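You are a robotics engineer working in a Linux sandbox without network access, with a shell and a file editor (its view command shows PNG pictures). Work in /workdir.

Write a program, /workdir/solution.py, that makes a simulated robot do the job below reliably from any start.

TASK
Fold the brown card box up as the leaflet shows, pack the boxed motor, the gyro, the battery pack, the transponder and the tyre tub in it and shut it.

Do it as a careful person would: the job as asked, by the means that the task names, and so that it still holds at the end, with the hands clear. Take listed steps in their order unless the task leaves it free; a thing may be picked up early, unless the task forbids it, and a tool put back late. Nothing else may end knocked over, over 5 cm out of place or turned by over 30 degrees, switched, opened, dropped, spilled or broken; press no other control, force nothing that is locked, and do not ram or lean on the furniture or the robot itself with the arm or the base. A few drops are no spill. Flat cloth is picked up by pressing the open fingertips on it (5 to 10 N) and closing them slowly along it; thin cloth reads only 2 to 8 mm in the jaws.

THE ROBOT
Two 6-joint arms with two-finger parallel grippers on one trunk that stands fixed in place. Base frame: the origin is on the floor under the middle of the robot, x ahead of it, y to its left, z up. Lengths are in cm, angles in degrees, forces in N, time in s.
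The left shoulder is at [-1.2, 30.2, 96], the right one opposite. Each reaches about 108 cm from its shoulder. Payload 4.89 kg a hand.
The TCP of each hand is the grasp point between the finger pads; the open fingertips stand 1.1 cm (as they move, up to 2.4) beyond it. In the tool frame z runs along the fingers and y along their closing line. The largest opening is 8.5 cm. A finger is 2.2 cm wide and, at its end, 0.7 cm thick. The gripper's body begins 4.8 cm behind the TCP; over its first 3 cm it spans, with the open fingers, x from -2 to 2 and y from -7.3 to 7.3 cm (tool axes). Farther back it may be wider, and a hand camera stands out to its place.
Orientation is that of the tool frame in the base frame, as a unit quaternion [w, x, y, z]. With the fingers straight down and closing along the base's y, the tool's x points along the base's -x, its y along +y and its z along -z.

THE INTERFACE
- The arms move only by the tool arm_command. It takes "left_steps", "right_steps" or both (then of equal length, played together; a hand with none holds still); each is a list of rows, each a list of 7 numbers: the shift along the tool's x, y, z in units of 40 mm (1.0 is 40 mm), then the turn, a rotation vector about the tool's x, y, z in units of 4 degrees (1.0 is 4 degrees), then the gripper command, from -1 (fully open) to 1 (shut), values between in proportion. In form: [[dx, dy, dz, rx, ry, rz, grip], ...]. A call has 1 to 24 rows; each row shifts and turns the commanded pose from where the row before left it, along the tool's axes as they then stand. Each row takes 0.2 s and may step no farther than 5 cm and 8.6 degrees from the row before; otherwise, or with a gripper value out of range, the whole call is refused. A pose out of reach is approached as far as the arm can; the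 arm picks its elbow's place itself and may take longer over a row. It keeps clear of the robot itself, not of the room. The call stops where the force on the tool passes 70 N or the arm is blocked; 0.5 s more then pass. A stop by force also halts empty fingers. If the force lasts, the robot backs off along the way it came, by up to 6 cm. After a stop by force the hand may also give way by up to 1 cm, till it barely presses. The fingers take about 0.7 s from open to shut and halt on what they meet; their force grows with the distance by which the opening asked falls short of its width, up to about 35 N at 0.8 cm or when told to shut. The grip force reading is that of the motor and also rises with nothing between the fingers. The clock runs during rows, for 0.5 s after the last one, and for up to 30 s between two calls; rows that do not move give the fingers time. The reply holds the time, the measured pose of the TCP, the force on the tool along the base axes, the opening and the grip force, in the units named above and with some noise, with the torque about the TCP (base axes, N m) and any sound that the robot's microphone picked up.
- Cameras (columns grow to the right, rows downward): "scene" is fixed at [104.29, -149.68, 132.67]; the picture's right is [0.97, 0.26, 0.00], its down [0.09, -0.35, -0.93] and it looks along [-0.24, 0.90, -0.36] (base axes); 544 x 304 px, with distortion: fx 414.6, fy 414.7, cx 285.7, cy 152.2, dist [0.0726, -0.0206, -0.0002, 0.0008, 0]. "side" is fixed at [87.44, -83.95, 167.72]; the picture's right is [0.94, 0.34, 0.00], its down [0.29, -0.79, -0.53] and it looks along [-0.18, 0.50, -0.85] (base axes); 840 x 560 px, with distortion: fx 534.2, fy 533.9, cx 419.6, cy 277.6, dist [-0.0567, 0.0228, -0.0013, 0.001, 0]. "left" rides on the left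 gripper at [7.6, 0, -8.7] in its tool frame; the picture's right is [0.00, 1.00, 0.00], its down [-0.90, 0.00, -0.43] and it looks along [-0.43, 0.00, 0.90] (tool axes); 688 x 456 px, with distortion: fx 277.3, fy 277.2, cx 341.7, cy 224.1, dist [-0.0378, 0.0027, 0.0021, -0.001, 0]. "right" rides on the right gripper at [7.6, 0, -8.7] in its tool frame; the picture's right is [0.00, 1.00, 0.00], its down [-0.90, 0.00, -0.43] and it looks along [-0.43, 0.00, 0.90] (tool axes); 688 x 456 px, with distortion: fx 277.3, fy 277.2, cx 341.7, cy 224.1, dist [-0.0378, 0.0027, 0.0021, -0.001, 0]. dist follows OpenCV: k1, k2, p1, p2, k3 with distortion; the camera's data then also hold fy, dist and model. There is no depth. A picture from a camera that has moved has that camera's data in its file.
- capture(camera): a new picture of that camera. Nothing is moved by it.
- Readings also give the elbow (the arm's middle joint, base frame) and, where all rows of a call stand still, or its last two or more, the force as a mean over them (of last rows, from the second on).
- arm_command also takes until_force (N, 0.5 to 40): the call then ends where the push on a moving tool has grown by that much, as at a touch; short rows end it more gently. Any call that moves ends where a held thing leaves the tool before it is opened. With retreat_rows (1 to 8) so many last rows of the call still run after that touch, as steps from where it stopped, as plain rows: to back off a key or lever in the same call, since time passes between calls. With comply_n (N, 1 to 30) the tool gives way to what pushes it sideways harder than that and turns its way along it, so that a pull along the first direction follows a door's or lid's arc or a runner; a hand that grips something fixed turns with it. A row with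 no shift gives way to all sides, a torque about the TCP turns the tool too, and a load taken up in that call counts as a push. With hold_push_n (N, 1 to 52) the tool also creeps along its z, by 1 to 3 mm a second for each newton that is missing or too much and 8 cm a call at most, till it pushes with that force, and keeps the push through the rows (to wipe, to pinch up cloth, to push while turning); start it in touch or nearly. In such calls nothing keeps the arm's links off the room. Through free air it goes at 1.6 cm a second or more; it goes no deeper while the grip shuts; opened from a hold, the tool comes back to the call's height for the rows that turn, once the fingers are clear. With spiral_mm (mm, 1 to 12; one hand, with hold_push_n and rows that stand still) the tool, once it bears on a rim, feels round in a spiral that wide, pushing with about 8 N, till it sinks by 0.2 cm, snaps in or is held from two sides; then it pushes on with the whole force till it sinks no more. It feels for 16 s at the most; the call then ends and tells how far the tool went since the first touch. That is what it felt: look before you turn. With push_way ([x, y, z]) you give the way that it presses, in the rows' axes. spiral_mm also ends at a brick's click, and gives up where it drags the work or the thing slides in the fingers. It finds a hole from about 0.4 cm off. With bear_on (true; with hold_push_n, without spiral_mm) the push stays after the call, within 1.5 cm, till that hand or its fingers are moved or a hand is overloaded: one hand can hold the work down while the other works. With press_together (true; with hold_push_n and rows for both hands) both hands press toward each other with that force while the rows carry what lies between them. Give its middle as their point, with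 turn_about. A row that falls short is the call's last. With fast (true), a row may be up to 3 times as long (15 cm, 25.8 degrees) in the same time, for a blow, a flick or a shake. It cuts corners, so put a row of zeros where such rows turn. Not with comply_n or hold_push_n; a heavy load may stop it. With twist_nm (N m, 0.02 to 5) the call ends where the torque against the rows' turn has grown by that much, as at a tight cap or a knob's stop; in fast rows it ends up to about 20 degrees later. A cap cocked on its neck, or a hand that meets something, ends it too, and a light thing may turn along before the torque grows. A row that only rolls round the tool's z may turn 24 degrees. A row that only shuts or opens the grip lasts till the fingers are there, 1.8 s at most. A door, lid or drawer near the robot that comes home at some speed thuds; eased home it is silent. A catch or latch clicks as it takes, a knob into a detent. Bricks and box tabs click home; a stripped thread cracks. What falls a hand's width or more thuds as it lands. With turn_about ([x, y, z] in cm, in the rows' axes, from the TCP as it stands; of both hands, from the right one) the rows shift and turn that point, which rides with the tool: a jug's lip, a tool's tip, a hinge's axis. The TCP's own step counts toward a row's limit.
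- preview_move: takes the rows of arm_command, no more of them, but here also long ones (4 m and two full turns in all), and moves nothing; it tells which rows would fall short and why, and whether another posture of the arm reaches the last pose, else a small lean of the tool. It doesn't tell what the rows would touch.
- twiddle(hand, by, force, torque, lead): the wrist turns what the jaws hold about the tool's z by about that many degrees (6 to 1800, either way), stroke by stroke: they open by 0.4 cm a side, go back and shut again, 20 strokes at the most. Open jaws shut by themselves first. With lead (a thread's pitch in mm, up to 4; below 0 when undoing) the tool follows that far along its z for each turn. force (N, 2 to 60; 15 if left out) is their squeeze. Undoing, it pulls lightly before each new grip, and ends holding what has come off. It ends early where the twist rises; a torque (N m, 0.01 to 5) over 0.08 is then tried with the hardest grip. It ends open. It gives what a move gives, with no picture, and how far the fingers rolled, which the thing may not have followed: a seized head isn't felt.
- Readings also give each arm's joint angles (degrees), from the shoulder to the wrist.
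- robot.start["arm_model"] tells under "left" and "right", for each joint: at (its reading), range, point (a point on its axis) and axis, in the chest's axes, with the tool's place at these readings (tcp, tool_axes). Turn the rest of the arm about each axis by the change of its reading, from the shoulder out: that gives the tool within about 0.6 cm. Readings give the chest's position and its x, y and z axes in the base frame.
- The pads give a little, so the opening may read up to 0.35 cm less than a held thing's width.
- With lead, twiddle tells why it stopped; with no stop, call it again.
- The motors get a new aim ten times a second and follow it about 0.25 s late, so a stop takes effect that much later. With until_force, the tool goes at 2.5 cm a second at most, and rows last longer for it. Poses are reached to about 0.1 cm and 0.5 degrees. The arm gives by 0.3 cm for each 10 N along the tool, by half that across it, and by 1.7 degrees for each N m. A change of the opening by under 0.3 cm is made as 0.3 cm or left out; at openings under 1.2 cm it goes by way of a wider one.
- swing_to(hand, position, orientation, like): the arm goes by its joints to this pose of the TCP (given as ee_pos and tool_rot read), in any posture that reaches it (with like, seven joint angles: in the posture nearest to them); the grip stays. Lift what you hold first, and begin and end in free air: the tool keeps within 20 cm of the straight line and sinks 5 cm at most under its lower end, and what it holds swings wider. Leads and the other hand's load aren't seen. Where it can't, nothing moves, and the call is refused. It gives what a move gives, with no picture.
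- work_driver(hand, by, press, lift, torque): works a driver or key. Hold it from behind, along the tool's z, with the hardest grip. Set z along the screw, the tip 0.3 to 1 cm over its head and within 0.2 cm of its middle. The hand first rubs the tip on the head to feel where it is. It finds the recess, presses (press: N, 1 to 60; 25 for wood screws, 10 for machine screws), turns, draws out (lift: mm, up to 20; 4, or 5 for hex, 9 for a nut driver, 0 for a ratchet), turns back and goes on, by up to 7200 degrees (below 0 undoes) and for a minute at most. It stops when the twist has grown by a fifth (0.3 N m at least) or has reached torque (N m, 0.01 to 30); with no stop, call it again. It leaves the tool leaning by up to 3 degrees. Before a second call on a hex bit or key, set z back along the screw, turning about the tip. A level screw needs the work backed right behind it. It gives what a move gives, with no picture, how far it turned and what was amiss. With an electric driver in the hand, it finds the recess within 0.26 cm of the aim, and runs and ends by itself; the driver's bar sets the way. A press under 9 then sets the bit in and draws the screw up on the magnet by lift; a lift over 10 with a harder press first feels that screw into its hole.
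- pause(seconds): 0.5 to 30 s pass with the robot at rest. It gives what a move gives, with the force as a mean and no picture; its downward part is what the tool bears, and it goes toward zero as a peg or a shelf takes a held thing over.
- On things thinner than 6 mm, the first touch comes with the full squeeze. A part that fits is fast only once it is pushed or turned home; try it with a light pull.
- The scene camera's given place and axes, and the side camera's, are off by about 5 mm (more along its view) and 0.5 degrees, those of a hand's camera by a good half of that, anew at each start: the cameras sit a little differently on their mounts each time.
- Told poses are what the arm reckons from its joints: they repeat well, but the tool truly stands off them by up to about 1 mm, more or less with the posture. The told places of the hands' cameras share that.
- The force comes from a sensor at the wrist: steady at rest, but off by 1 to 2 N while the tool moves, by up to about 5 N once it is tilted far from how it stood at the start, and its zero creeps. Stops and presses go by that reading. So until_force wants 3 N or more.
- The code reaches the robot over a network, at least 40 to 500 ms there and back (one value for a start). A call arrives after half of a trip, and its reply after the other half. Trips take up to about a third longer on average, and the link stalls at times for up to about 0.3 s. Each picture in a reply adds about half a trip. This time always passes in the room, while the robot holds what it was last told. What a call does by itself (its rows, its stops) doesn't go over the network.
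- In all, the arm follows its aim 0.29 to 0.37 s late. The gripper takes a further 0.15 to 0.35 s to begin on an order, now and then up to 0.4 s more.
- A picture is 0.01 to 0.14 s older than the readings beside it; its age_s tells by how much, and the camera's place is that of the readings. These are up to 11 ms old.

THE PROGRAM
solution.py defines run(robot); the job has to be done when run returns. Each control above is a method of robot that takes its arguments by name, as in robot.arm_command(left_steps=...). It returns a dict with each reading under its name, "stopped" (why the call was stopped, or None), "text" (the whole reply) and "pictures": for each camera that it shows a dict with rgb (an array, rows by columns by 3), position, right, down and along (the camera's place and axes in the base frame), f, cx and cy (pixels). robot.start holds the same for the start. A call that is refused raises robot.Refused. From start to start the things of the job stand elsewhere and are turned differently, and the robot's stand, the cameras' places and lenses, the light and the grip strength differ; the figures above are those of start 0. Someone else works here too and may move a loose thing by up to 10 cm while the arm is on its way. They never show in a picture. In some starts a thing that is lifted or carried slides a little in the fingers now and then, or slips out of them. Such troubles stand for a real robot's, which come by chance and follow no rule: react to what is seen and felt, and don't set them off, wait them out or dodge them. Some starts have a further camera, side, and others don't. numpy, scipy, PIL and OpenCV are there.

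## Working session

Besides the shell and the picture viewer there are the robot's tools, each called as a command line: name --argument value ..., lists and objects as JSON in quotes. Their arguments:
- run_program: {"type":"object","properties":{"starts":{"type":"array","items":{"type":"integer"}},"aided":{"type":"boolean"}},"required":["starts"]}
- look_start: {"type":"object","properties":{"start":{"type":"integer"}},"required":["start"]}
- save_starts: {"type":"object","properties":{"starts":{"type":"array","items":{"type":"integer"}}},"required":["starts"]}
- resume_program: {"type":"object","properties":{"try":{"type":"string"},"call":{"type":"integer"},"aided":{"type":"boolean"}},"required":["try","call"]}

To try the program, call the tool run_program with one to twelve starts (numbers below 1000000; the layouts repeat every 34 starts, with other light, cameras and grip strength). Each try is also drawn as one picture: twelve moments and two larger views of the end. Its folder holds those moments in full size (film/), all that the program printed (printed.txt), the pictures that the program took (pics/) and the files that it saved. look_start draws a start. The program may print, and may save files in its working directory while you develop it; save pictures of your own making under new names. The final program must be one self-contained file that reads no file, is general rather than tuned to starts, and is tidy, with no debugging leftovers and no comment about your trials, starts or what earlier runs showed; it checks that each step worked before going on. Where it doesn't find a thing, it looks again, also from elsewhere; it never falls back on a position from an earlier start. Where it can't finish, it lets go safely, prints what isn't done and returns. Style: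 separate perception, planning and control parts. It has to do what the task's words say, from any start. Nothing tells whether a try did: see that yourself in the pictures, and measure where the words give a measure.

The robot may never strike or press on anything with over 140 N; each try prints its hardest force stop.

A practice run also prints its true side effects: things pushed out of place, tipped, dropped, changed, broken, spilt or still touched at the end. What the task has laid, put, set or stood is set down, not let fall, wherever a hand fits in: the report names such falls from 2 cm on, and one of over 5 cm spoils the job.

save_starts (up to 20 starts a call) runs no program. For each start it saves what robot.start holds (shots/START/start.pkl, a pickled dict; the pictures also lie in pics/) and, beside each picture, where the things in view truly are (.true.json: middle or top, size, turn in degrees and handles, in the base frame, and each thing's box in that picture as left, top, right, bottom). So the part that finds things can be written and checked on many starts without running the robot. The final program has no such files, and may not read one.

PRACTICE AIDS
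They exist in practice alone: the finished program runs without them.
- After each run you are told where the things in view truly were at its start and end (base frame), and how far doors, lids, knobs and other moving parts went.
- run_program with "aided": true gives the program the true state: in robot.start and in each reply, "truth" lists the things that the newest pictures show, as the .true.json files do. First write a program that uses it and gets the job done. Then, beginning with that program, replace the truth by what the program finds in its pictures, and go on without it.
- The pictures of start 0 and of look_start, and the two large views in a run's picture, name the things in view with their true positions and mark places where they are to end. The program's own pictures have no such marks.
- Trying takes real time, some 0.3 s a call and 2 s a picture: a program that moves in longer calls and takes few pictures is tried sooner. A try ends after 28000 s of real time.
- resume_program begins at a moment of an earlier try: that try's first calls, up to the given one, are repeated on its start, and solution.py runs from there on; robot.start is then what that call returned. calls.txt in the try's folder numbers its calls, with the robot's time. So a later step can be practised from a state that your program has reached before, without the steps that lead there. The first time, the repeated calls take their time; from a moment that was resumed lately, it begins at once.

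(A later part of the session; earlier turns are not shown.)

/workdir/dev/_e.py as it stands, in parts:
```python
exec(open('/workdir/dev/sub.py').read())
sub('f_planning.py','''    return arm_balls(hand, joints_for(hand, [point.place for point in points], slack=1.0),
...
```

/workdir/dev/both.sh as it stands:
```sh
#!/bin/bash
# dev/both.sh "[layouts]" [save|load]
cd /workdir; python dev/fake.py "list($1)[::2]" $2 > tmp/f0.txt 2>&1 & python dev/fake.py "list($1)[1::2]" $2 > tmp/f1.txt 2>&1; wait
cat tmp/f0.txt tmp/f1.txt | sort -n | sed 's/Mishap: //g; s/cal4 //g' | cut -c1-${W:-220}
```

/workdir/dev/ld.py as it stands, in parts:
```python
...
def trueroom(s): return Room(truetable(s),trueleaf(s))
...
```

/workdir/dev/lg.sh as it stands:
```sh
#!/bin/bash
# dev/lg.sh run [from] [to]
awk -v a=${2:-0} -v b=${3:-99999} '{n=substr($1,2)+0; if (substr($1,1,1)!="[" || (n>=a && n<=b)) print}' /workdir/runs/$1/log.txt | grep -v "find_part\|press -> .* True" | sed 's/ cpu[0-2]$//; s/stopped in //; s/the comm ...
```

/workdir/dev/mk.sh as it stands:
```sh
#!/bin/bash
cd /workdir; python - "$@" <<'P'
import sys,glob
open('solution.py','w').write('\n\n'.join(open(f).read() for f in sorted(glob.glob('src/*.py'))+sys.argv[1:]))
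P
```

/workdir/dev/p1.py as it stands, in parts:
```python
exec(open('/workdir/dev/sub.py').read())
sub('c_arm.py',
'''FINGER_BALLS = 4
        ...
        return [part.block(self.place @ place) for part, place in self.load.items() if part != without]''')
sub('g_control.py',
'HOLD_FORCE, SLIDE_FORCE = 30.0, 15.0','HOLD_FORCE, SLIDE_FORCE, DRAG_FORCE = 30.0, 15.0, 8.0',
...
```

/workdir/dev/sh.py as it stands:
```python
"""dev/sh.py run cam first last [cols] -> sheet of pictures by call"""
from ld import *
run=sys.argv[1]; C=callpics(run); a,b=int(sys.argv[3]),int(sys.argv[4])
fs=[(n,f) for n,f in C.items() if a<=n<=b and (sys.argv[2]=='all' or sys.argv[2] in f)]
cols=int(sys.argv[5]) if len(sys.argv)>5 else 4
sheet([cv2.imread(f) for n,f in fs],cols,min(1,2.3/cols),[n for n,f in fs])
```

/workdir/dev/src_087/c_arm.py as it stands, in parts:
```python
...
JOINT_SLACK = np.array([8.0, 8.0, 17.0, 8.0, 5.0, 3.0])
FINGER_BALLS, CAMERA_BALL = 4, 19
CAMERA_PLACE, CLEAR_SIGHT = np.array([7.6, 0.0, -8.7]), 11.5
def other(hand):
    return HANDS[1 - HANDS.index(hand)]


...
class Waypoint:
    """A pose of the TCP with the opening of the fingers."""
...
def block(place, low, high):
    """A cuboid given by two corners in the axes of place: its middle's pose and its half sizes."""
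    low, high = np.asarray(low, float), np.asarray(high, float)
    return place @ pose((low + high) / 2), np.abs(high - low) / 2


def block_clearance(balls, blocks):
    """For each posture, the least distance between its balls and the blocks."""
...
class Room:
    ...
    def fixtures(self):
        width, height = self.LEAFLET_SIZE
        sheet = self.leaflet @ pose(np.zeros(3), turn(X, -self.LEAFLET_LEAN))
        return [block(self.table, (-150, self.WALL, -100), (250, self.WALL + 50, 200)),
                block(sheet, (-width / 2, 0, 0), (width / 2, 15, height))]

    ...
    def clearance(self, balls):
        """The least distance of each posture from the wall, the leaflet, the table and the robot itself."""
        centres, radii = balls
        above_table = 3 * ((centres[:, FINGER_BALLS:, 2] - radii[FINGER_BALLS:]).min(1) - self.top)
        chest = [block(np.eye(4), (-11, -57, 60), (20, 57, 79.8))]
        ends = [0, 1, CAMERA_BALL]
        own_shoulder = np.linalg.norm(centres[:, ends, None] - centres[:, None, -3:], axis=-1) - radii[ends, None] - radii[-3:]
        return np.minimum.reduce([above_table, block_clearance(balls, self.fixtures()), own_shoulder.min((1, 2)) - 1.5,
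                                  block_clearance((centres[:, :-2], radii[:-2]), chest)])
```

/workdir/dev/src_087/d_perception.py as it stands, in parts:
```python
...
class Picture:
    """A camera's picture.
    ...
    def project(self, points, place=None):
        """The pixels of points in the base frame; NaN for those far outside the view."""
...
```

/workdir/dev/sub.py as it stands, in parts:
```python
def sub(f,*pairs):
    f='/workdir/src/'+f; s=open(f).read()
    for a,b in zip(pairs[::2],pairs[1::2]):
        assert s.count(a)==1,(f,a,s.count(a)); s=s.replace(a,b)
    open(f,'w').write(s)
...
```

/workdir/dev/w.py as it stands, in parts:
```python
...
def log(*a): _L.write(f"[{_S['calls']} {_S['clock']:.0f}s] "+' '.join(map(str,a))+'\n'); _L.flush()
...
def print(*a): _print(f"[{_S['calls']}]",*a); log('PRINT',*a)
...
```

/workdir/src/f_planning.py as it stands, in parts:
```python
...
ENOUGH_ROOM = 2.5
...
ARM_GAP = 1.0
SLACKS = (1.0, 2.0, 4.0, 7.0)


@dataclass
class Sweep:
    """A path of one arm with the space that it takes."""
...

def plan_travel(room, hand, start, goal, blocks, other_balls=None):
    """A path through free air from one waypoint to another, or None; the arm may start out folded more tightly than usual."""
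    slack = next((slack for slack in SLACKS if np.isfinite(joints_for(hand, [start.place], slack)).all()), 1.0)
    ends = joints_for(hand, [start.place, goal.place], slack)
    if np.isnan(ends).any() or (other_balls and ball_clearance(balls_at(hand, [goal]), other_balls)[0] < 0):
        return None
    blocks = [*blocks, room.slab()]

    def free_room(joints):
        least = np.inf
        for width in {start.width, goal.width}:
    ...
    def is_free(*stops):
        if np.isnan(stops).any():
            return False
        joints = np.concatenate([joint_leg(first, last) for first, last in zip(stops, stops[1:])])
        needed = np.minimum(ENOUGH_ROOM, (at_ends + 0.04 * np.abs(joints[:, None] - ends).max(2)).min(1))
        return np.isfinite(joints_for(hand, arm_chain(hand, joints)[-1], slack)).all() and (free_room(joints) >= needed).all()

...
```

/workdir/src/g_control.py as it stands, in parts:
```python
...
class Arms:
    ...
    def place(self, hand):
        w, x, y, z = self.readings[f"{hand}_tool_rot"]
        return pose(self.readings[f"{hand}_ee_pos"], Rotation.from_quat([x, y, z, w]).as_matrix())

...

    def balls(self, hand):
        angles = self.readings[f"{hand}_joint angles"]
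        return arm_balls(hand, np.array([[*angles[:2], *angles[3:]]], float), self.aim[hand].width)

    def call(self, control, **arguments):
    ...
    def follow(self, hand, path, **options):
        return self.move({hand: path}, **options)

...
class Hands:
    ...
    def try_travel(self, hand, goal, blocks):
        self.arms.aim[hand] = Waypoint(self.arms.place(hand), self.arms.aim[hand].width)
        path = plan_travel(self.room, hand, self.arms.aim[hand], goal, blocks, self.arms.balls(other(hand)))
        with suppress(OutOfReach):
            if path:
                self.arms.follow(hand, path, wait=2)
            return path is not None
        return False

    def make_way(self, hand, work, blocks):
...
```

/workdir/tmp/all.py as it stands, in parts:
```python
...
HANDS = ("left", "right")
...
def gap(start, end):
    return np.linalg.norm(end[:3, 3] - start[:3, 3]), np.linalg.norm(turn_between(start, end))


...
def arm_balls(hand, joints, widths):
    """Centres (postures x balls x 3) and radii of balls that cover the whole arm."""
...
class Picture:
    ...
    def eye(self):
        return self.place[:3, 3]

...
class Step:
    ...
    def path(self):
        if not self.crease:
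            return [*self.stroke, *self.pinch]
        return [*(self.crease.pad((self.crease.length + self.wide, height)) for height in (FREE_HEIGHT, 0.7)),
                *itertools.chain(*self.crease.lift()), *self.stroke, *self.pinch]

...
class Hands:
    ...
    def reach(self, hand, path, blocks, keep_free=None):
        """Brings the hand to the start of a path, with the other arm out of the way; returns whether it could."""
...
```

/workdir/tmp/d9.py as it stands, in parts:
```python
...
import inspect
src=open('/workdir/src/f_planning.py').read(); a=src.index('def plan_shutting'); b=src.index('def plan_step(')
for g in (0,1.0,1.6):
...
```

```bash
cd /workdir; W=260 dev/lg.sh 097_start504 0 152 | grep -v "grip ->\|STOP row.*changed by as much"; echo; grep -n -B4 -A3 "STOP.*70\|STOP.*pass" runs/097_start436/log.txt | cut -c1-250 | head -20
```

```text
[4 9s] calibrate -> n4 True boxerr [0.03 0.22] -0.5{left: (([-0.04,  0.25,  0.09]), ([-0.03, -0.11,  0.11])), right: (([-0.  ,  0.12,  0.19]), ([-0.07, -0.  ,  0.08]))}
[4 9s] survey -> boxerr [0.03 0.22] -0.5 at (55.8,17.6,85) boxed motor err [-0.44 -0.13] -0; gyro err [0.03 0.26] 4; battery pack err [-0.6   0.13] -6; transponder err [-0.25  0.23] -4; tyre tub err [-0.08  0.08] -9 cpu3
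[4 9s] plan_place -> 13 steps (38.0,13.5,115) cpu14
[6 36s] carry_out ======== transponder right lean 0 h5.0 (24.9,6.2,51) > (9.0,29.0,51) {}
[16 59s] carry_out -> transponder err [-0.15 -0.24] 0
[17 63s] carry_out ======== tyre tub right lean 0 h5.0 (18.7,24.5,89) > (7.0,21.0,89) {}
[27 85s] carry_out -> tyre tub err [-0.48  0.07] -9
[27 85s] slide left from (55.8,17.6,85)
[31 96s] check_place -> left boxerr [0.03 0.22] -0.5
[38 112s] STOP row 3 (left hand): the held thing left the tool; {left: ([-0.,  0., -0.])}
[41 116s] slide -> (40.4,15.3,97)boxerr [0.2  0.22] -0.3
[42 122s] carry_out ======== transponder right lean 0 h5.0 (9.4,28.7,46) > (7.0,29.0,46) {}
[52 143s] carry_out -> transponder err [-0.25 -0.23] 1
[55 156s] carry_out ======== tyre tub left lean 44 h5.0 (7.0,20.9,89) > (71.0,21.0,44) {}
[66 183s] carry_out -> tyre tub err [0.02 0.13] -9
[66 183s] slide left from (40.4,15.3,97)
[68 188s] check_place -> left boxerr [0.2  0.22] -0.3
[75 205s] STOP row 3 (left hand): the held thing left the tool; {left: ([-0., -1., -0.])}
[78 209s] slide -> (38.2,14.4,111)boxerr [0.26 0.13] 0.5
[78 209s] slide right from (38.2,14.4,111)
[81 218s] check_place -> right boxerr [0.26 0.13] 0.5
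[88 232s] STOP row 3 (right hand): the held thing left the tool; {right: ([-0., -0.,  0.])}
[91 238s] slide -> (37.4,13.8,115)boxerr [ 0.23 -0.27] -0.8
[104 277s] calibrate -> n4 True boxerr [0.09 0.13] -0.9{left: (([-0.03,  0.12, -0.01]), ([-0.11, -0.02, -0.06])), right: (([ 0.24, -0.08,  0.4 ]), ([-0.11,  0.15,  0.09]))}
[104 277s] settle_in -> boxerr [0.09 0.13] -0.9 cpu22
[104 277s] take_up ======== fold the left side up
[106 282s] check_place -> left boxerr [0.09 0.13] -0.9
[112 293s] check_place -> right boxerr [0.09 0.13] -0.9
[114 297s] take_up -> right rolled False hold [6.29 3.5  2.95] lean 32
[117 302s] feel_level -> -0.039
[122 311s] meet_edge -> z1.44 out -0.26 F 9.7 2.5 over -0.6
[124 318s] lift_edge -> felt [0.23 0.  ] True
[134 353s] fold_state -> {left: 84, left front ear: -29, left back ear: -29} n1 truth {left side: 83, left back ear: -26, left front ear: -26}
[134 353s] fold_state -> {left: 84, left front ear: -29, left back ear: -29} n1 truth {left side: 83, left back ear: -26, left front ear: -26}
[134 353s] check_fold -> boxerr [0.12 0.18] 0.1
[134 353s] take_up ======== fold the right side up
[135 360s] TXT right hand out of reach, approached as far as the arm can: row 24 (row 24: the arm would meet the robots body; short by 0.7 cm and 2.0 degrees) [13.0, 19.8, 0.0, 85.4, 97.5, 98.2, -46.4] [81.8, 6.4, 0.0, 126.9, 48.6, 152.6, 15.4]
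[137 364s] TXT right hand out of reach, approached as far as the arm can: row 1 (row 1: the arm would meet the robots body; short by 2.0 cm and 5.0 degrees) [29.9, -15.1, 0.0, 80.1, 65.1, 89.9, -0.1] [81.7, 6.4, 0.0, 126.9, 48.7, 152.7, 15.3]
[137 364s] take_up TROUBLE the right arm has no free way
[137 364s] PRINT Mishap: the right arm has no free way.
[141 372s] survey -> boxerr [0.25 0.3 ] 0.1 at (38.0,14.2,115) boxed motor err [-0.44 -0.13] -0; gyro err [0.03 0.26] 4; battery pack err [-0.6   0.13] -6; transponder err [-0.5   0.08] 5; tyre tub err [-0.11  0.01] -9
[141 372s] take_up ======== fold the right side up
[142 375s] TXT right hand out of reach, approached as far as the arm can: row 1 (row 1: the arm would meet the robots body; short by 3.0 cm and 0.0 degrees) [-9.6, 43.8, 0.0, 28.5, 79.4, 87.4, -97.9] [81.7, 6.1, 0.0, 126.7, 48.3, 152.7, 15.3]
[144 382s] TXT right hand out of reach, approached as far as the arm can: row 1 (row 1: the arm would meet the robots body; short by 2.0 cm and 5.0 degrees) [29.9, -14.9, 0.0, 79.7, 64.8, 90.0, 0.1] [81.7, 6.1, 0.0, 126.7, 48.3, 152.7, 15.3]
[144 382s] take_up TROUBLE the right arm has no free way
[144 382s] PRINT Mishap: the right arm has no free way.
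[148 389s] survey -> boxerr [0.24 0.3 ] 0.1 at (38.0,14.2,115) boxed motor err [-0.44 -0.13] -0; gyro err [0.03 0.26] 4; battery pack err [-0.6   0.13] -6; transponder err [-0.5   0.08] 5; tyre tub err [-0.11  0.01] -9
[148 389s] take_up ======== fold the right side up
[149 394s] TXT right hand out of reach, approached as far as the arm can: row 1 (row 1: the arm would meet the robots body; short by 3.3 cm and 0.0 degrees) [-9.7, 43.7, 0.0, 28.6, 79.4, 87.5, -98.0] [81.8, 6.0, 0.0, 126.7, 48.1, 152.6, 15.3]
[151 400s] TXT right hand out of reach, approached as far as the arm can: row 1 (row 1: the arm would meet the robots body; short by 1.9 cm and 4.0 degrees) [30.3, -14.7, 0.0, 80.0, 65.2, 90.2, 0.5] [81.7, 6.2, 0.0, 126.7, 48.3, 152.7, 15.3]
[151 400s] take_up TROUBLE the right arm has no free way
[151 400s] PRINT Mishap: the right arm has no free way.

235-[537 1536s] check_place -> left boxerr [-0.03  0.25] -0.4 cpu0
236-[541 1546s] press -> left True want 18.0 got 17.8 cpu0
237-[543 1548s] check_place -> right boxerr [-0.03  0.25] -0.4 cpu0
238-[545 1553s] take_up -> right rolled False hold [ 0.   -8.53  7.71] lean 25 cpu0
239:[549 1568s] STOP stopped in row 3 (left hand): the force on the tool passed its limit at 70 N (the readings are from after the stop); the commanded pose is now the mea {'left': array([-0.,  1., -1.])}
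240-[560 1617s] fold_state -> {'back': 87, 'lid': 88, 'flap': 89} n1 truth {'lid': 95, 'right lid wing': 95, 'right back ear': 90, 'right side': 90, 'wall top': 89, 'back wall': 88, 'right front ear': 90, 'inner wall': 91, 'lid flap': 84} cpu0
241-[560 1617s] fold_state -> {'back': 87, 'lid': 92, 'flap': 89} n1 truth {'lid': 95, 'right lid wing': 95, 'right back ear': 90, 'right side': 90, 'wall top': 89, 'back wall': 88, 'right front ear': 90, 'inner wall': 91, 'lid flap': 84} cpu0
242-[562 1624s] fold_state -> {'back': 87, 'lid': 90, 'flap': 89} n2 truth {'left lid wing': 96, 'left side': 90, 'left back ear': 90, 'left front ear': 90, 'lid': 95, 'wall top': 89, 'back wall': 88, 'lid flap': 84, 'inner wall': 91} cpu1
```

```bash
cd /workdir; cat > tmp/ck.py <<'P'
exec(open('/workdir/dev/ld.py').read())
import re,glob
seen=set()
for f in sorted(glob.glob('/workdir/runs/0[3-9]*/log.txt')):
    for l in open(f):
        m=re.search(r'(left|right) hand out of reach.*would meet the robot.*short by ([\d.]+) cm.*\[(.*)\] \[(.*)\]',l)
        if m:
            h=m.group(1); a=np.array(eval('['+m.group(3 if h=='left' else 4)+']'))
            key=tuple(np.round(a/4))
            if key in seen: continue
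            seen.add(key)
            A=arm_balls(h,np.array([[*a[:2],*a[3:]]]),3.0)
            D=np.linalg.norm(A[0][0][:20,None]-A[0][0][None],axis=-1)-A[1][:20,None]-A[1][None]
            D[:,:23]=99; D[12:17,23:26]=99
            idx=np.dstack(np.unravel_index(np.argsort(D,axis=None)[:4],D.shape))[0]
            print(f.split('/')[3],l[:12],h,m.group(2),a,[(int(i),int(j),round(float(D[i,j]),1)) for i,j in idx], np.round(A[0][0][[0,19,16]]).tolist())
P
python tmp/ck.py; python dev/sh.py 097_start504 scene 0 1 2>/dev/null; ls runs/097_start504/film
```

```text
070_start29 [522 1508s]  left 1.6 [ 49.9 -15.5   0.  132.6  50.7 131.   30.1] [(1, 41, 1.5), (3, 41, 2.3), (5, 41, 3.2), (0, 41, 4.6)] [[16.0, 37.0, 104.0], [8.0, 28.0, 111.0], [13.0, 9.0, 111.0]]
078_start26 [362 944s] T right 1.4 [ 39.6  -8.2   0.  126.4  34.5 108.7   5.9] [(0, 39, 2.0), (2, 39, 2.4), (4, 39, 3.0), (1, 41, 4.0)] [[5.0, -33.0, 107.0], [11.0, -25.0, 116.0], [22.0, -10.0, 110.0]]
084_start26 [517 1347s]  right 2.4 [ 70.9 -15.3   0.   95.6  84.2 116.4  31.5] [(18, 25, 8.4), (19, 25, 8.6), (7, 24, 9.2), (7, 23, 9.5)] [[16.0, -3.0, 121.0], [6.0, -9.0, 129.0], [4.0, -2.0, 148.0]]
096_start570 [54 174s] TX right 0.9 [ 82.3   3.8   0.   78.7 100.8 108.  -45.5] [(19, 24, 5.8), (19, 25, 6.7), (19, 23, 7.1), (18, 25, 7.3)] [[7.0, 16.0, 123.0], [9.0, 7.0, 134.0], [-2.0, 10.0, 150.0]]
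096_start570 [55 176s] TX right 1.1 [ 79.2   2.7   0.   77.8  95.7 104.6 -39.3] [(19, 24, 6.4), (19, 25, 6.7), (18, 25, 7.5), (18, 24, 8.0)] [[8.0, 14.0, 123.0], [10.0, 5.0, 134.0], [1.0, 9.0, 151.0]]
097_start504 [135 360s] T right 0.7 [ 81.8   6.4   0.  126.9  48.6 152.6  15.4] [(19, 26, 1.1), (19, 24, 2.2), (18, 24, 3.0), (19, 23, 3.1)] [[17.0, -23.0, 100.0], [8.0, -17.0, 109.0], [-5.0, -4.0, 102.0]]
097_start504 [156 411s] T right 2.9 [ 81.9   5.9   0.  126.3  47.5 152.5  15.3] [(19, 26, 1.0), (19, 24, 2.2), (18, 24, 3.1), (19, 23, 3.1)] [[17.0, -22.0, 100.0], [8.0, -17.0, 109.0], [-5.0, -4.0, 102.0]]
00_0s.png
01_49s.png
02_70s.png
03_96s.png
04_116s.png
05_143s.png
06_173s.png
07_218s.png
08_263s.png
09_336s.png
10_394s.png
11_486s.png
```

```bash
cd /workdir; python -c "
from PIL import Image
a=Image.open('runs/097_start504/film/10_394s.png'); print(a.size); b=Image.open('shots/504/pics/000_scene.png') if __import__('os').path.exists('shots/504/pics/000_scene.png') else None
W=Image.new('RGB',(a.width+(b.width if b else 0),max(a.height,b.height if b else 0))); W.paste(a,(0,0)); 
if b: W.paste(b,(a.width,0))
W.save('tmp/m.png')"; W=330 dev/lg.sh 096_start570 40 70 | grep -v "grip ->"
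```

```text
(640, 400)
[40 126s] slide -> (40.4,11.0,109)boxerr [-0.22 -0.21] 0.1
[53 166s] calibrate -> n4 True boxerr [-0.17 -0.2 ] 0.1{left: (([-0.14,  0.33, -0.18]), ([-0.26, -0.01, -0.09])), right: (([-0.35,  0.07,  0.07]), ([-0.16, -0.01,  0.02]))}
[53 166s] settle_in -> boxerr [-0.17 -0.2 ] 0.1 cpu24
[53 166s] take_up ======== fold the left side up
[54 174s] TXT right hand out of reach, approached as far as the arm can: row 21 (row 21: the arm would meet the robots body; short by 0.9 cm and 2.0 degrees) [19.8, -14.8, 0.0, 79.9, 64.9, 89.9, 0.3] [82.3, 3.8, 0.0, 78.7, 100.8, 108.0, -45.5]
[55 176s] TXT right hand out of reach, approached as far as the arm can: row 3 (row 3: the arm would meet the robots body; short by 1.1 cm and 4.0 degrees) [19.8, -14.8, 0.0, 79.9, 64.9, 89.9, 0.3] [79.2, 2.7, 0.0, 77.8, 95.7, 104.6, -39.3]
[58 184s] check_place -> left boxerr [-0.17 -0.2 ] 0.1
[66 204s] check_place TROUBLE the box is not where it was
[66 204s] take_up TROUBLE the box is not where it was
[66 204s] PRINT Mishap: the box is not where it was.
```

View /workdir/tmp/m.png

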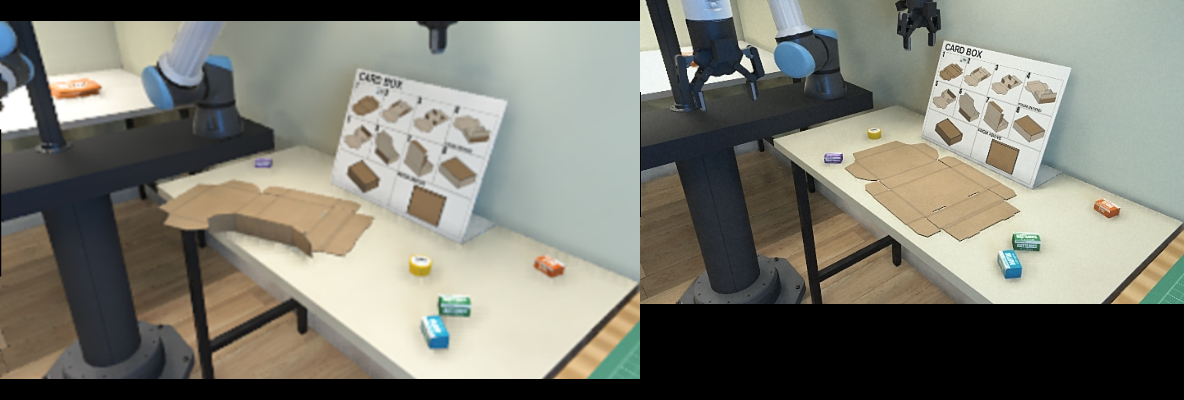

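```bash
cd /workdir; cat > tmp/ck2.py <<'P'
exec(open('/workdir/dev/ld.py').read())
import pickle
from PIL import Image
ims=[]
for st in (504,400,0,20):
    s=pickle.load(open(f'/workdir/shots/{st}/start.pkl','rb'))
    for cam in ('scene','side'):
        if cam in s['pictures']:
            P=Picture(cam,s['pictures'][cam]); im=s['pictures'][cam]['rgb'].copy()
            for z in range(80,170,10):
                for x in (-10,-5,0,5):
                    u=P.project(np.array([[x,0,z]],float)); u=u[0] if isinstance(u,tuple) else u
                    u=np.ravel(u)[:2]
                    if np.isfinite(u).all(): cv2.circle(im,(int(u[0]),int(u[1])),1,(255,0,0) if x else (0,255,0),-1)
            ims.append(im); print(st,cam,im.shape)
W=Image.new('RGB',(1400,900)); x=y=0
for im in ims[:5]:
    i=Image.fromarray(im)
    if x+i.width>1400: x=0;y+=560 if y==0 else 300
    W.paste(i,(x,y)); x+=i.width
W.save('/workdir/tmp/m.png')
P
grep -n "def " src/d_perception.py | head -20; python tmp/ck2.py
```

```text
16:    def __init__(self, camera, shot, mount=np.eye(4), usual_warmth=None):
29:    def eye(self):
32:    def project(self, points, place=None):
43:    def on_level(self, pixels, height):
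49:    def over_table(self, room, height=0.0):
58:    def table_warmth(self, region):
67:    def colour(self, room):
74:    def cool(self, room):
78:    def cardness(self, room):
87:def usual_warmths(pictures, room):
93:def sample(image, pixels):
101:def hidden(eye, points, blocks, short=0.0):
113:def across(picture, points, directions):
120:def contrast(picture, points, directions):
128:def nearest_drop(image, pixels, normals, reach):
139:def best_place(place, points, scores, spans, steps):
153:def paleness(picture):
157:def find_table(pictures):
178:def refine_table(pictures, table):
193:        def misfit(change):
504 scene (304, 544, 3)
504 side (560, 840, 3)
400 scene (304, 544, 3)
400 side (560, 840, 3)
0 scene (304, 544, 3)
0 side (560, 840, 3)
20 scene (304, 544, 3)
20 side (560, 840, 3)
```

View /workdir/tmp/m.png

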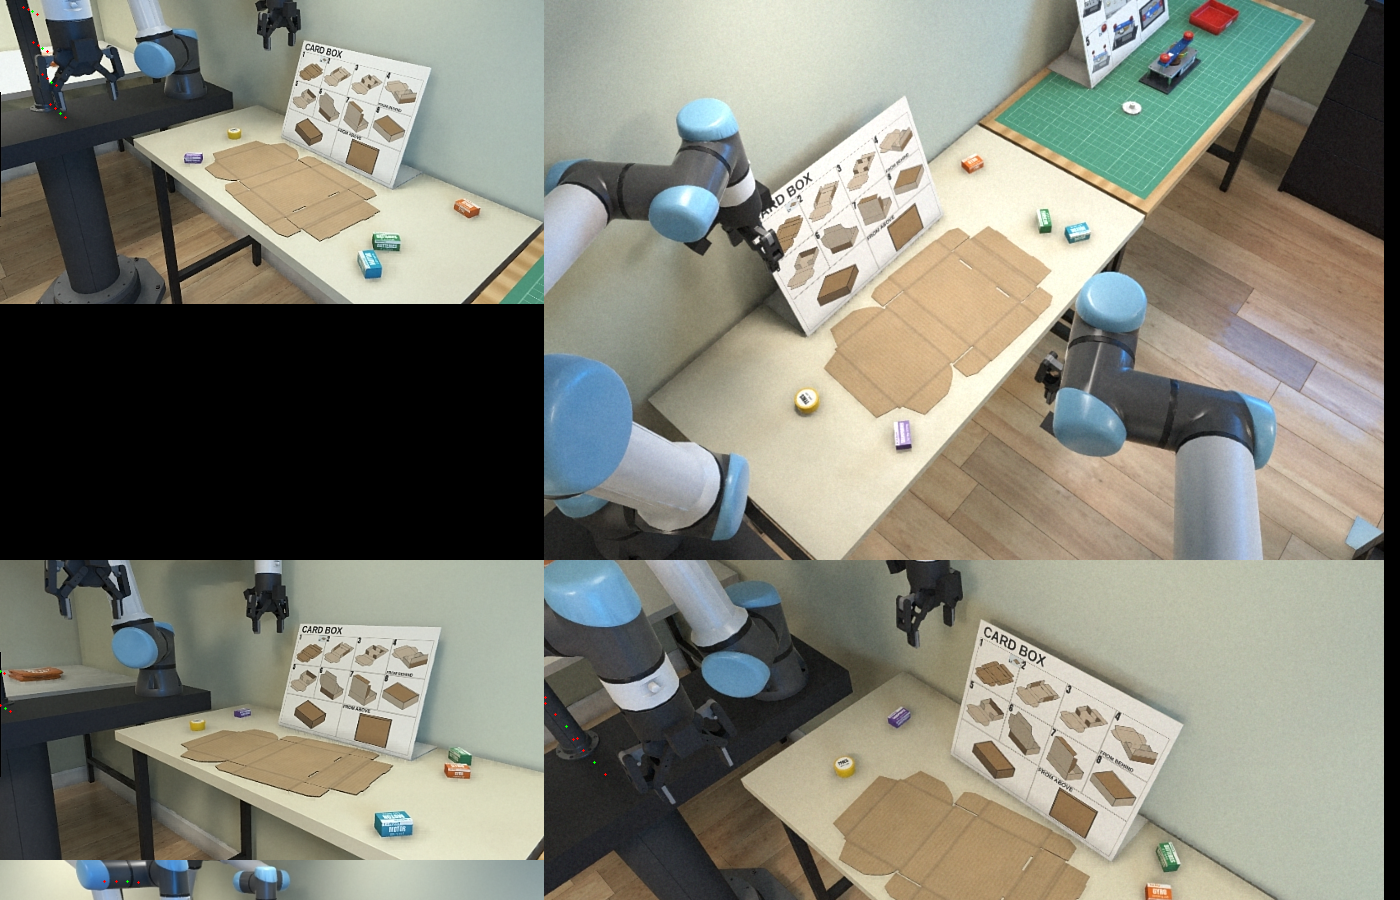

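```bash
cd /workdir; cat > tmp/ck3.py <<'P'
exec(open('/workdir/dev/ld.py').read())
for q in ([70.9,-15.3,95.6,84.2,116.4,31.5],[82.3,3.8,78.7,100.8,108,-45.5],[79.2,2.7,77.8,95.7,104.6,-39.3],[81.8,6.4,126.9,48.6,152.6,15.4]):
    c,r=arm_balls('right',np.array([q]),3.0); c=c[0]
    d=np.linalg.norm(np.maximum(np.abs(c[:,:2]-(-7,0))-2.25,0),axis=1)-r
    print(q,[(int(i),np.round(c[i]).tolist(),round(float(d[i]),1)) for i in np.argsort(d)[:4]])
P
python tmp/ck3.py; python - <<'P'
import glob,json,numpy as np
from PIL import Image
best=[]
for f in glob.glob('/workdir/shots/*/pics/000_s*.json'):
    if 'true' in f: continue
    j=json.load(open(f)); p=np.array(j['position']); v=np.array([-7,0,150])-p
    x,y,z=v@j['right'],v@j['down'],v@j['along']
    if z>0:
        u,w=j['cx']+j['f']*x/z,j['cy']+j['f']*y/z
        if 10<u<2*j['cx']-10 and 10<w<2*j['cy']: best.append((f,round(u),round(w)))
print(best[:10])
P
```

```text
[70.9, -15.3, 95.6, 84.2, 116.4, 31.5] [(16, [4.0, -2.0, 148.0], 4.6), (22, [4.0, -6.0, 144.0], 5.6), (15, [6.0, -2.0, 144.0], 6.3), (21, [3.0, -10.0, 144.0], 6.6)]
[82.3, 3.8, 78.7, 100.8, 108, -45.5] [(20, [-2.0, -1.0, 143.0], -1.4), (21, [-1.0, 3.0, 144.0], -0.8), (22, [-1.0, 7.0, 145.0], 1.7), (16, [-2.0, 10.0, 150.0], 3.8)]
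[79.2, 2.7, 77.8, 95.7, 104.6, -39.3] [(20, [0.0, -2.0, 144.0], 0.6), (21, [1.0, 2.0, 145.0], 1.4), (22, [2.0, 6.0, 146.0], 3.2), (16, [1.0, 9.0, 151.0], 5.0)]
[81.8, 6.4, 126.9, 48.6, 152.6, 15.4] [(16, [-5.0, -4.0, 102.0], -2.3), (15, [-2.0, -6.0, 101.0], 0.6), (22, [-2.0, -7.0, 105.0], 0.8), (21, [-2.0, -7.0, 109.0], 1.1)]
[]
```

```bash
cd /workdir; python - <<'P'
exec(open('/workdir/dev/sub.py').read())
sub('c_arm.py', """        chest = [block(np.eye(4), (-11, -57, 60), (20, 57, 79.8))]
        ends = [0, 1, CAMERA_BALL]
        own_shoulder = np.linalg.norm(centres[:, ends, None] - centres[:, None, -3:], axis=-1) - radii[ends, None] - radii[-3:]
        return np.minimum.reduce([above_table, block_clearance(balls, self.fixtures()), own_shoulder.min((1, 2)) - 1.5,
                                  block_clearance((centres[:, :-2], radii[:-2]), chest)])
""", """        ends = [0, 1, CAMERA_BALL]
        own_arm = (np.linalg.norm(centres[:, ends, None] - centres[:, None, FOREARM_BALL:], axis=-1)
                   - radii[ends, None] - radii[FOREARM_BALL:])
        return np.minimum.reduce([above_table, block_clearance(balls, self.fixtures()), own_arm.min((1, 2)) - 1.5,
                                  block_clearance((centres[:, :-2], radii[:-2]), TRUNK)])
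""",
"FINGER_BALLS, CAMERA_BALL = 4, 19", "FINGER_BALLS, CAMERA_BALL, FOREARM_BALL = 4, 19, 26",
"""@dataclass
class Room:""", """TRUNK = [block(np.eye(4), *corners) for corners in (((-11, -57, 60), (20, 57, 79.8)), ((-30, -4, 60), (-3, 4, 190)),
                                                    ((-30, -10, 146), (7, 10, 190)))]


@dataclass
class Room:""")
sub('f_planning.py', '''def plan_travel(room, hand, start, goal, blocks, other_balls=None):
    """A path through free air from one waypoint to another, or None; the arm may start out folded more tightly than usual."""
''', '''def plan_travel(room, hand, start, goal, blocks, other_balls=None, snags=()):
    """A path through free air from one waypoint to another that keeps away from the postures in snags, or None.

    The arm may start out folded more tightly than usual.
    """
''', """        needed = np.minimum(ENOUGH_ROOM, (at_ends""", """        if any(np.abs(joints - snag).max(1).min() < min(SNAG_BERTH, 0.8 * np.abs(ends - snag).max(1).min()) for snag in snags):
            return False
        needed = np.minimum(ENOUGH_ROOM, (at_ends""",
"SLACKS = (1.0, 2.0, 4.0, 7.0)\n", "SLACKS = (1.0, 2.0, 4.0, 7.0)\nSNAG_BERTH = 20.0\n")
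sub('g_control.py', """    def balls(self, hand):
        angles = self.readings[f"{hand}_joint angles"]
        return arm_balls(hand, np.array([[*angles[:2], *angles[3:]]], float), self.aim[hand].width)
""", """    def joints(self, hand):
        return np.delete(np.array(self.readings[f"{hand}_joint angles"], float), 2)

    def balls(self, hand):
        return arm_balls(hand, self.joints(hand)[None], self.aim[hand].width)
""", """        self.arms.aim[hand] = Waypoint(self.arms.place(hand), self.arms.aim[hand].width)
        path = plan_travel(self.room, hand, self.arms.aim[hand], goal, blocks, self.arms.balls(other(hand)))
        with suppress(OutOfReach):
            if path:
                self.arms.follow(hand, path, wait=2)
            return path is not None
        return False
""", '''        """Returns whether the hand got to the goal; where the arm stops short, it backs off and tries another way."""
        arms, snags = self.arms, []
        while len(snags) < 3:
            start = arms.aim[hand] = Waypoint(arms.place(hand), arms.aim[hand].width)
            path = plan_travel(self.room, hand, start, goal, blocks, arms.balls(other(hand)), snags)
            if path is None:
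                break
            with suppress(OutOfReach):
                arms.follow(hand, path, wait=2)
                return True
            snags.append(arms.joints(hand))
            passed = np.argmin([np.dot(gap(point.place, arms.place(hand)), (1, 0.5)) for point in path])
            with suppress(OutOfReach):
                arms.follow(hand, [start, *path][passed::-1][:8], wait=2)
        return False
''')
P
cat > tmp/ck4.py <<'P'
exec(open('/workdir/dev/ld.py').read())
room=trueroom(504)
for q in ([70.9,-15.3,95.6,84.2,116.4,31.5],[82.3,3.8,78.7,100.8,108,-45.5],[79.2,2.7,77.8,95.7,104.6,-39.3],[81.8,6.4,126.9,48.6,152.6,15.4],[39.6,-8.2,126.4,34.5,108.7,5.9]):
    print(room.clearance(arm_balls('right',np.array([q]),3.0)))
import pickle,glob
r=[]
for f in glob.glob('/workdir/shots/*/start.pkl'):
    s=pickle.load(open(f,'rb')); st=int(f.split('/')[3])
    for h in HANDS:
        b=arm_balls(h,np.delete(np.array(s[h+'_joint angles']),2)[None],8.5); c,ra=b; e=[0,1,19]
        own=(np.linalg.norm(c[:,e,None]-c[:,None,26:],axis=-1)-ra[e,None]-ra[26:]).min()-1.5
        r.append((round(min(own,block_clearance((c[:,:-2],ra[:-2]),TRUNK)[0]),1),st,h))
print(sorted(r)[:8])
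P
python tmp/ck4.py; cat dev/rs.sh; grep -n "" runs/097_start504/calls.txt | sed -n 132,138p | cut -c1-200
```

```text
[-4.1]
[-4.1]
[-4.2]
[-4.04]
[0.53]
[(np.float64(1.2), 570, 'left'), (np.float64(3.9), 62, 'left'), (np.float64(5.2), 60, 'left'), (np.float64(6.6), 404, 'right'), (np.float64(6.6), 536, 'right'), (np.float64(6.7), 4, 'left'), (np.float64(6.7), 412, 'left'), (np.float64(6.7), 446, 'left')]
#!/bin/bash
cd /workdir/dev; python res.py "$@" && ./mk.sh dev/w.py dev/_res.py $EXTRA
132:132 350.0 s arm_command
133:133 353.1 s arm_command
134:134 353.3 s capture
135:135 359.9 s arm_command
136:136 363.5 s arm_command
137:137 364.5 s arm_command
138:138 367.6 s arm_command
```

```bash
cd /workdir; dev/rs.sh 097_start504 134 1 "(0.1,0.1,0)" 3; cat dev/_res.py | head -30
```

```text
_S['calls']=134
find_room=lambda p:Room(np.array([[1.0, 0.0, 0.0, 20.0], [0.0, 1.0, 0.0, 15.0], [0.0, 0.0, 1.0, 74.0], [0.0, 0.0, 0.0, 1.0]]),np.array([[1.0, 0.0, 0.0, 70.0], [0.0, 1.0, 0.0, 49.9], [0.0, 0.0, 1.0, 74.0], [0.0, 0.0, 0.0, 1.0]]))
_ji2=Job.__init__
def _ji3(s,robot):
    robot.start.setdefault('pictures',{}); _ji2(s,robot); s.mounts={c:np.array(M) for c,M in {'left': [[0.9999993907654094, 0.0010475317742527413, -0.0003480603280015131, -0.03], [-0.0010468616162031008, 0.999997608754232, 0.0019200433782950303, 0.12], [0.00035007080215043436, -0.001919677837540681, 0.9999980961419045, -0.01], [0.0, 0.0, 0.0, 1.0]], 'right': [[0.9999953393585291, -0.0015733060125188078, 0.002616480347955774, 0.24], [0.0015682798305403616, 0.9999969233673951, 0.001921914180557645, -0.08], [-0.002619496057142842, -0.0019178018498480073, 0.9999947301243499, 0.4], [0.0, 0.0, 0.0, 1.0]]}.items()}
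    folds={}
    for step in s.steps[:1]: folds.update(step.result)
    s.box=Box(np.array([[-0.42261826174069933, -0.90630778703665, 0.0, 58.13289260487773], [0.90630778703665, -0.42261826174069933, 0.0, 29.351631047470402], [0.0, 0.0, 1.0, 74.0], [0.0, 0.0, 0.0, 1.0]]),folds); s.steps=s.steps[1:]; s.warmths={'right': 0.1750000000000007, 'left': 0.19500000000000073}
    for p in PARTS:
        M=np.array({'boxed motor': [[-0.8290375725550416, -0.5591929034707468, 0.0, 104.8], [0.5591929034707468, -0.8290375725550416, 0.0, 23.6], [0.0, 0.0, 0.9999999999999996, 74.0], [0.0, 0.0, 0.0, 1.0]], 'gyro': [[0.9659258262890683, 0.25881904510252074, 0.0, 107.4], [-0.25881904510252074, 0.9659258262890683, 0.0, 55.2], [0.0, 0.0, 1.0, 74.0], [0.0, 0.0, 0.0, 1.0]], 'battery pack': [[0.7071067811865476, -0.7071067811865475, 0.0, 102.9], [0.7071067811865475, 0.7071067811865476, 0.0, 31.3], [0.0, 0.0, 1.0, 74.0], [0.0, 0.0, 0.0, 1.0]], 'transponder': [[0.6819983600624985, -0.7313537016191705, 0.0, 27.1], [0.7313537016191705, 0.6819983600624985, 0.0, 43.8], [0.0, 0.0, 1.0, 74.0], [0.0, 0.0, 0.0, 1.0]], 'tyre tub': [[0.8191520442889918, -0.573576436351046, 0.0, 91.4], [0.573576436351046, 0.8191520442889918, 0.0, 36.4], [0.0, 0.0, 1.0, 74.0], [0.0, 0.0, 0.0, 1.0]]}[p.name]); R=np.linalg.inv(s.box.place)@M
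        if abs(R[0,3])<9 and abs(R[1,3])<7: s.box.load[p]=shifted(R,CARD*Z); s.offered.add(p)
        else: s.loose[p]=M
Job.__init__=_ji3
Job.settle_in=lambda s:None
_fold=Job.fold
def _fold2(s):
    if len(FOLDING)+2-len(s.steps)>=3: raise SystemExit
    _fold(s)
Job.fold=_fold2
_run2=run
def run(robot):
    open('parent','w').write('097_start504 134')
    try: _run2(robot)
    except SystemExit: pass
```

resume_program --try "097_start504" --call 134 --aided true

```text
start 504: the program ran to its end; ended at 485 s after 50 calls; force stops 0; side effects: none; picture: runs/098_start504/film.png
truly, at the start (base frame, cm): brown card box middle [76.0, 32.9, 74.1], turned 85.0 degrees; boxed motor middle [104.8, 23.6, 75.2], turned 146.0 degrees; brown card box inside top [75.8, 32.9, 74.3], turned 85.0 degrees; gyro middle [107.4, 55.2, 75.0], turned -15.0 degrees; battery pack middle [102.9, 31.3, 75.2], turned 45.0 degrees; transponder middle [45.1, 21.5, 75.0], turned 47.0 degrees; tyre tub middle [39.0, 39.7, 75.1], turned 80.0 degrees; card box leaflet middle [70.0, 57.1, 88.5], turned 0.0 degrees; brown card box right lid wing middle [57.2, 45.6, 74.1], turned to 0.0 degrees (shut 90.0, open 0.0); brown card box lid flap middle [47.7, 35.2, 74.1], turned to 0.0 degrees (shut 90.0, open 0.0); brown card box lid middle [56.6, 34.5, 74.1], turned to 0.0 degrees (shut 90.0, open 0.0); brown card box right back ear middle [67.1, 45.9, 74.1], turned to 0.0 degrees (shut 90.0, open 0.0); brown card box left back ear middle [65.1, 21.5, 74.1], turned to 0.0 degrees (shut 90.0, open 0.0); brown card box left lid wing middle [55.4, 23.4, 74.1], turned to 0.0 degrees (shut 90.0, open 0.0); brown card box back wall middle [66.1, 33.7, 74.1], turned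 to -0.0 degrees (shut 90.0, open 0.0); brown card box left side middle [75.0, 20.7, 74.1], turned to 0.0 degrees (shut 90.0, open 0.0)
truly, at the end (base frame, cm): brown card box middle [58.1, 29.4, 74.1], turned 114.0 degrees; boxed motor middle [104.8, 23.6, 75.2], turned 146.0 degrees; brown card box inside top [58.0, 29.3, 74.3], turned 114.0 degrees; gyro middle [107.4, 55.2, 75.0], turned -15.0 degrees; battery pack middle [102.9, 31.3, 75.2], turned 45.0 degrees; transponder middle [27.1, 43.8, 75.0], turned 47.0 degrees; tyre tub middle [91.4, 36.4, 75.1], turned 35.0 degrees; brown card box left side middle [62.2, 20.3, 76.7], turned to 83.4 degrees (shut 90.0, open 0.0); brown card box left front ear middle [67.4, 25.9, 77.0], turned to 92.7 degrees (shut 90.0, open 0.0); brown card box left back ear middle [54.0, 15.2, 76.5], turned to -25.8 degrees (shut 90.0, open 0.0); brown card box front wall middle [67.2, 33.5, 74.2], turned to 0.0 degrees (shut 90.0, open 0.0); brown card box wall top middle [69.8, 34.7, 74.2], turned to -0.0 degrees (shut 90.0, open 0.0); brown card box back wall middle [49.0, 25.3, 74.2], turned to 0.0 degrees (shut 90.0, open 0.0); brown card box right side middle [54.0, 38.4, 76.7], turned to 83.4 degrees (shut 90.0, open 0.0); brown card box inner wall middle [72.4, 35.9, 74.2], turned to 0.0 degrees (shut 90.0, open 0.0); brown card box right front ear middle [62.2, 43.7, 76.5], turned to -29.5 degrees (shut 90.0, open 0.0)
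truly, parts that move: brown card box right lid wing turns from 90 (shut) to 0 (open) degrees: 0 at the start, 0 to 0.1 on the way, 0.1 at the end; brown card box lid flap turns from 90 (shut) to 0 (open) degrees: 0 at the start, 0 to 0 on the way, 0 at the end; brown card box lid turns from 90 (shut) to 0 (open) degrees: 0 at the start, -0.2 to 0 on the way, -0 at the end; brown card box right back ear turns from 90 (shut) to 0 (open) degrees: 0 at the start, -39.7 to 0.4 on the way, -29.5 at the end; brown card box left back ear turns from 90 (shut) to 0 (open) degrees: 0 at the start, -39 to 0.3 on the way, -25.8 at the end; brown card box left lid wing turns from 90 (shut) to 0 (open) degrees: 0 at the start, 0 to 0.1 on the way, 0 at the end; brown card box back wall turns from 90 (shut) to 0 (open) degrees: -0 at the start, -0 to 0.2 on the way, 0 at the end; brown card box left side turns from 90 (shut) to 0 (open) degrees: 0 at the start, 0 to 147.1 on the way, 83.4 at the end
```

```bash
cd /workdir; for f in runs/0[6-9]*/log.txt; do awk -v f=$f '/========/{s=$0} /passed its limit/{print f, s, "::", substr($0,1,60)}' $f; done | sed 's/runs\///; s/\/log.txt//; s/take_up ======== //; s/STOP stopped in//' | cut -c1-150; (time W=200 dev/both.sh "range(34)") > tmp/all2.txt 2>&1 &
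sleep 1; sed -n 1,288p src/e_strokes.py | tail -130
```

```text
060_start3 [494 1462s] shut the box :: [510 1509s]  row 4 (right hand): the force on
060_start3 [494 1462s] shut the box :: [510 1509s] PRINT Mishap: stopped in row 4 (right hand): the
068_start0 [456 1202s] shut the box :: [467 1222s]  row 6 (right hand): the force on
068_start0 [456 1202s] shut the box :: [468 1223s] PRINT Mishap: stopped in row 6 (right hand): the
070_start24 [456 1294s] shut the box :: [467 1318s]  row 6 (right hand): the force on
070_start24 [456 1294s] shut the box :: [468 1320s] PRINT Mishap: stopped in row 6 (right hand): the
070_start27 [465 1252s] shut the box :: [476 1273s]  row 6 (right hand): the force on
070_start27 [465 1252s] shut the box :: [477 1275s] PRINT Mishap: stopped in row 6 (right hand): the
070_start45 [611 1754s] shut the box :: [625 1792s]  row 3 (left hand): the force on 
070_start45 [611 1754s] shut the box :: [625 1792s] PRINT Mishap: stopped in row 3 (left hand): the 
084_start33 [8 43s] carry_out ======== tyre tub left lean 0 h5.0 (19.0,13.5,-177) > (11.0,23.0,-177) {} :: [26 84s]  row 18 (right hand): the force on
084_start33 [8 43s] carry_out ======== tyre tub left lean 0 h5.0 (19.0,13.5,-177) > (11.0,23.0,-177) {} :: [26 84s] slide TROUBLE stopped in row 18 (r
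084_start33 [8 43s] carry_out ======== tyre tub left lean 0 h5.0 (19.0,13.5,-177) > (11.0,23.0,-177) {} :: [26 84s] settle_in TROUBLE stopped in row 1
084_start33 [8 43s] carry_out ======== tyre tub left lean 0 h5.0 (19.0,13.5,-177) > (11.0,23.0,-177) {} :: [26 84s] PRINT Mishap: stopped in row 18 (r
097_start436 [533 1521s] shut the box :: [549 1568s]  row 3 (left hand): the force on 

    rest = sprung_back(to)
    return [holding(0, 4.0).drawn_back(5.0).shifted(4 * Z), holding(0, 4.0).drawn_back(4.0), holding(0, 4.0),
            *dwell(holding(0)), *(holding(angle) for angle in np.linspace(0, to, 8)), holding((to + rest) / 2),
            holding(rest), *dwell(holding(rest, 4.0)), holding(rest, 4.0).drawn_back(6.0)]


def on_flap(slope, flap, radius, lean, off=0.0):
    """The shut fingers, leaning forward, with their inner edge on the flap's outer face."""
    edge = flap_point(TUCKING_BACK, slope - TUCKING_BACK, flap, radius) + off * heading(slope + flap - 90)[:2]
    return FRONT_CREASE.shut_fingers(np.array([-2 * WALL_Y - edge[0], edge[1]]) + PAD_HALF_WIDTH * heading(-lean)[:2], lean)


def on_front_wall(lean):
    return FRONT_CREASE.shut_fingers((0.1, 5.5), lean)


def tuck_strokes(lean):
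    """The paths of the hand that lowers the lid and, in step, of that which leaves the front wall to tuck the flap in."""
    hold, back = on_front_wall(lean), TUCKING_BACK
    ready, tucked = on_flap(156, 42, 3.3, lean, off=1.3), on_flap(167, 105, 2.1, lean)
    waiting, away = ready.shifted(-2.5 * Y), tucked.shifted(3 * Z - 5 * Y)
    shares = np.linspace(0.25, 1, 4)
    rows = [(90, 145, hold.shifted(0.6 * Z)), (90, 145, hold.shifted(Z - 5 * Y)), (90, 145, waiting),
            (88, 150, waiting), (back, 157, waiting), (back, 157, ready)]
    rows += [(back, 157, on_flap(156, flap, radius, lean))
             for flap, radius in zip(np.linspace(53, 107, 6), np.linspace(3.3, 2.8, 6))]
    rows += [(back, 157 + 12 * share, on_flap(156 + 11 * share, 107 - 2 * share, 2.8 - 0.7 * share, lean)) for share in shares]
    rows += [(back + 3 * share, 169 + 6 * share, tucked.shifted(-2.5 * share ** 2 * Y)) for share in shares]
    rows += [(87, 175, away), (89, 178, away), (90, 183, away), (90, 183, away)]
    leave = [astride_lid(90, 181).shifted(0.6 * Y + up * Z) for up in (0.6, 6)]
    return [astride_lid(*row[:2]) for row in rows] + leave, [row[2] for row in rows] + [away] * 2


@dataclass(eq=False)
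class Step:
    """A step of the leaflet: one hand holds a panel down while the other folds another with the stroke.

    passes are folds that the card goes through on the way, result those at which it should come to rest, and
    outcomes all at which it may. With a crease, the panel is first lifted off the table by its edge, under a
    push of press. pinch is a stroke that follows till the tabs lock, and again the step to take after a half success.
    looks is how many pictures it takes to be sure of the result.
    """
    title: str
    panel: str
    stroke: list
    passes: list
    result: dict
    outcomes: list = None
    tolerance: float = 13.0
    held: str = "floor"
    crease: Crease = None
    press: float = 9.0
    wide: float = 0.8
    pace: float = 0.6
    pinch: list = ()
    again: "Step" = None
    looks: int = 1

    def __post_init__(self):
        self.outcomes = self.outcomes or [{self.panel: angle} for angle in range(-34 if "ear" in self.panel else 0, 114, 2)]

    @cached_property
    def path(self):
        if not self.crease:
            return [*self.stroke, *self.pinch]
        return [*(self.crease.pad((self.crease.length + self.wide, height)) for height in (FREE_HEIGHT, 0.7)),
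                *itertools.chain(*self.crease.lift()), *self.stroke, *self.pinch]

    def is_done(self, folds):
        return all(abs(folds[name] - angle) < self.tolerance for name, angle in self.result.items() if name in folds)


def edge_fold(title, name, length, to, result, **options):
    crease = Crease(name, length)
    passes = [{name: angle} for angle in (0, 90, min(to, 155))]
    return Step(title, name, crease.push_over(to), passes, result, crease=crease, **options)


def side_step(side):
    def folds(angle):
        return {side: angle, **{f"{side} {end} ear": np.interp(angle, (66, 80), (0, -29)) for end in ENDS}}

    return edge_fold(f"fold the {side} side up", side, SIDE_EDGE - SIDE_X, 166, folds(84),
                     outcomes=[folds(angle) for angle in range(0, 100, 2)])


def ear_step(side, end):
    ear = f"{side} {end} ear"
    passes = [{side: 88, ear: angle} for angle in (0, 90, 130, 163)]
    return Step(f"turn the {ear} in", ear, ear_stroke(side, end), passes, {ear: 93}, pace=0.5)


def locking_step():
    def folds(*rows):
        return [dict(zip(("front", "top", "inner"), row)) for row in rows]

    locked, = folds((90, 83, 96))
    outcomes = folds(*((front, top, 0) for front in range(0, 90, 11) for top in (15, 48, 81)),
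                     *((87, 97, inner) for inner in (10, 25, 40, 55)), (25, 40, 70), (50, 70, 55))
    again = roll_over_stroke(35)
    step = Step("roll the front wall over the ears", "front", [again[0].shifted(FREE_HEIGHT * Z), *again],
                folds((50, 81, 0), (90, 80, 4), (90, 90, 50)), {**locked, **dict.fromkeys(SIDES, 90)},
                outcomes, pace=0.5, pinch=pinch_stroke())
    return replace(step, stroke=roll_over_stroke(), crease=FRONT_CREASE, press=10.0, wide=3.0, again=step)


FOLDING = [
    *(side_step(side) for side in SIDES),
    *(ear_step(side, end) for end in ENDS for side in SIDES),
    edge_fold("crease the top of the front wall", "top", INNER_END - TOP_Y, 156, {"top": 81}, press=6.0),
    locking_step(),
    *(edge_fold(f"fold the {side} wing up", f"{side} wing", WING_EDGE - WING_X, 178, {f"{side} wing": 95}, held="lid")
      for side in SIDES),
    edge_fold("fold the flap up", "flap", FLAP_END - FLAP_Y, 108, {"flap": 55}, held="lid"),
]
RAISING = Step("raise the lid", "back", lid_lift_stroke(55), [{"back": angle} for angle in (0, 30, 55)], {"back": 16},
               tolerance=7.0, held="top", pace=1.2)
SHUT = {"back": 88, "lid": 94, "flap": 84}
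LID_STATES = [
    *({"back": 87, "lid": lid, "flap": 89} for lid in range(70, 93, 2)),
    *({"back": back, "lid": lid, "flap": 55} for back in range(12, 44, 2) for lid in (0, 4, 8)),
    *({"back": back, "lid": lid, "flap": 55} for back in range(44, 55, 2) for lid in range(0, 57, 2)),
]
SHUTTING = Step("shut the box", "back", lower_lid_stroke(), [], SHUT, [SHUT, *LID_STATES],
                tolerance=7.5, held="top", pace=0.8, looks=2)
CLOSING = [RAISING, SHUTTING]
WALL_LEANS = (25, 15, 35)
HOLD_SPOTS = {"floor": list(itertools.product((-5, 0, 5), (-3.5, 0, 3.5))),
              "lid": list(itertools.product((-4, 0, 4), (16, 19, 22)))}
```

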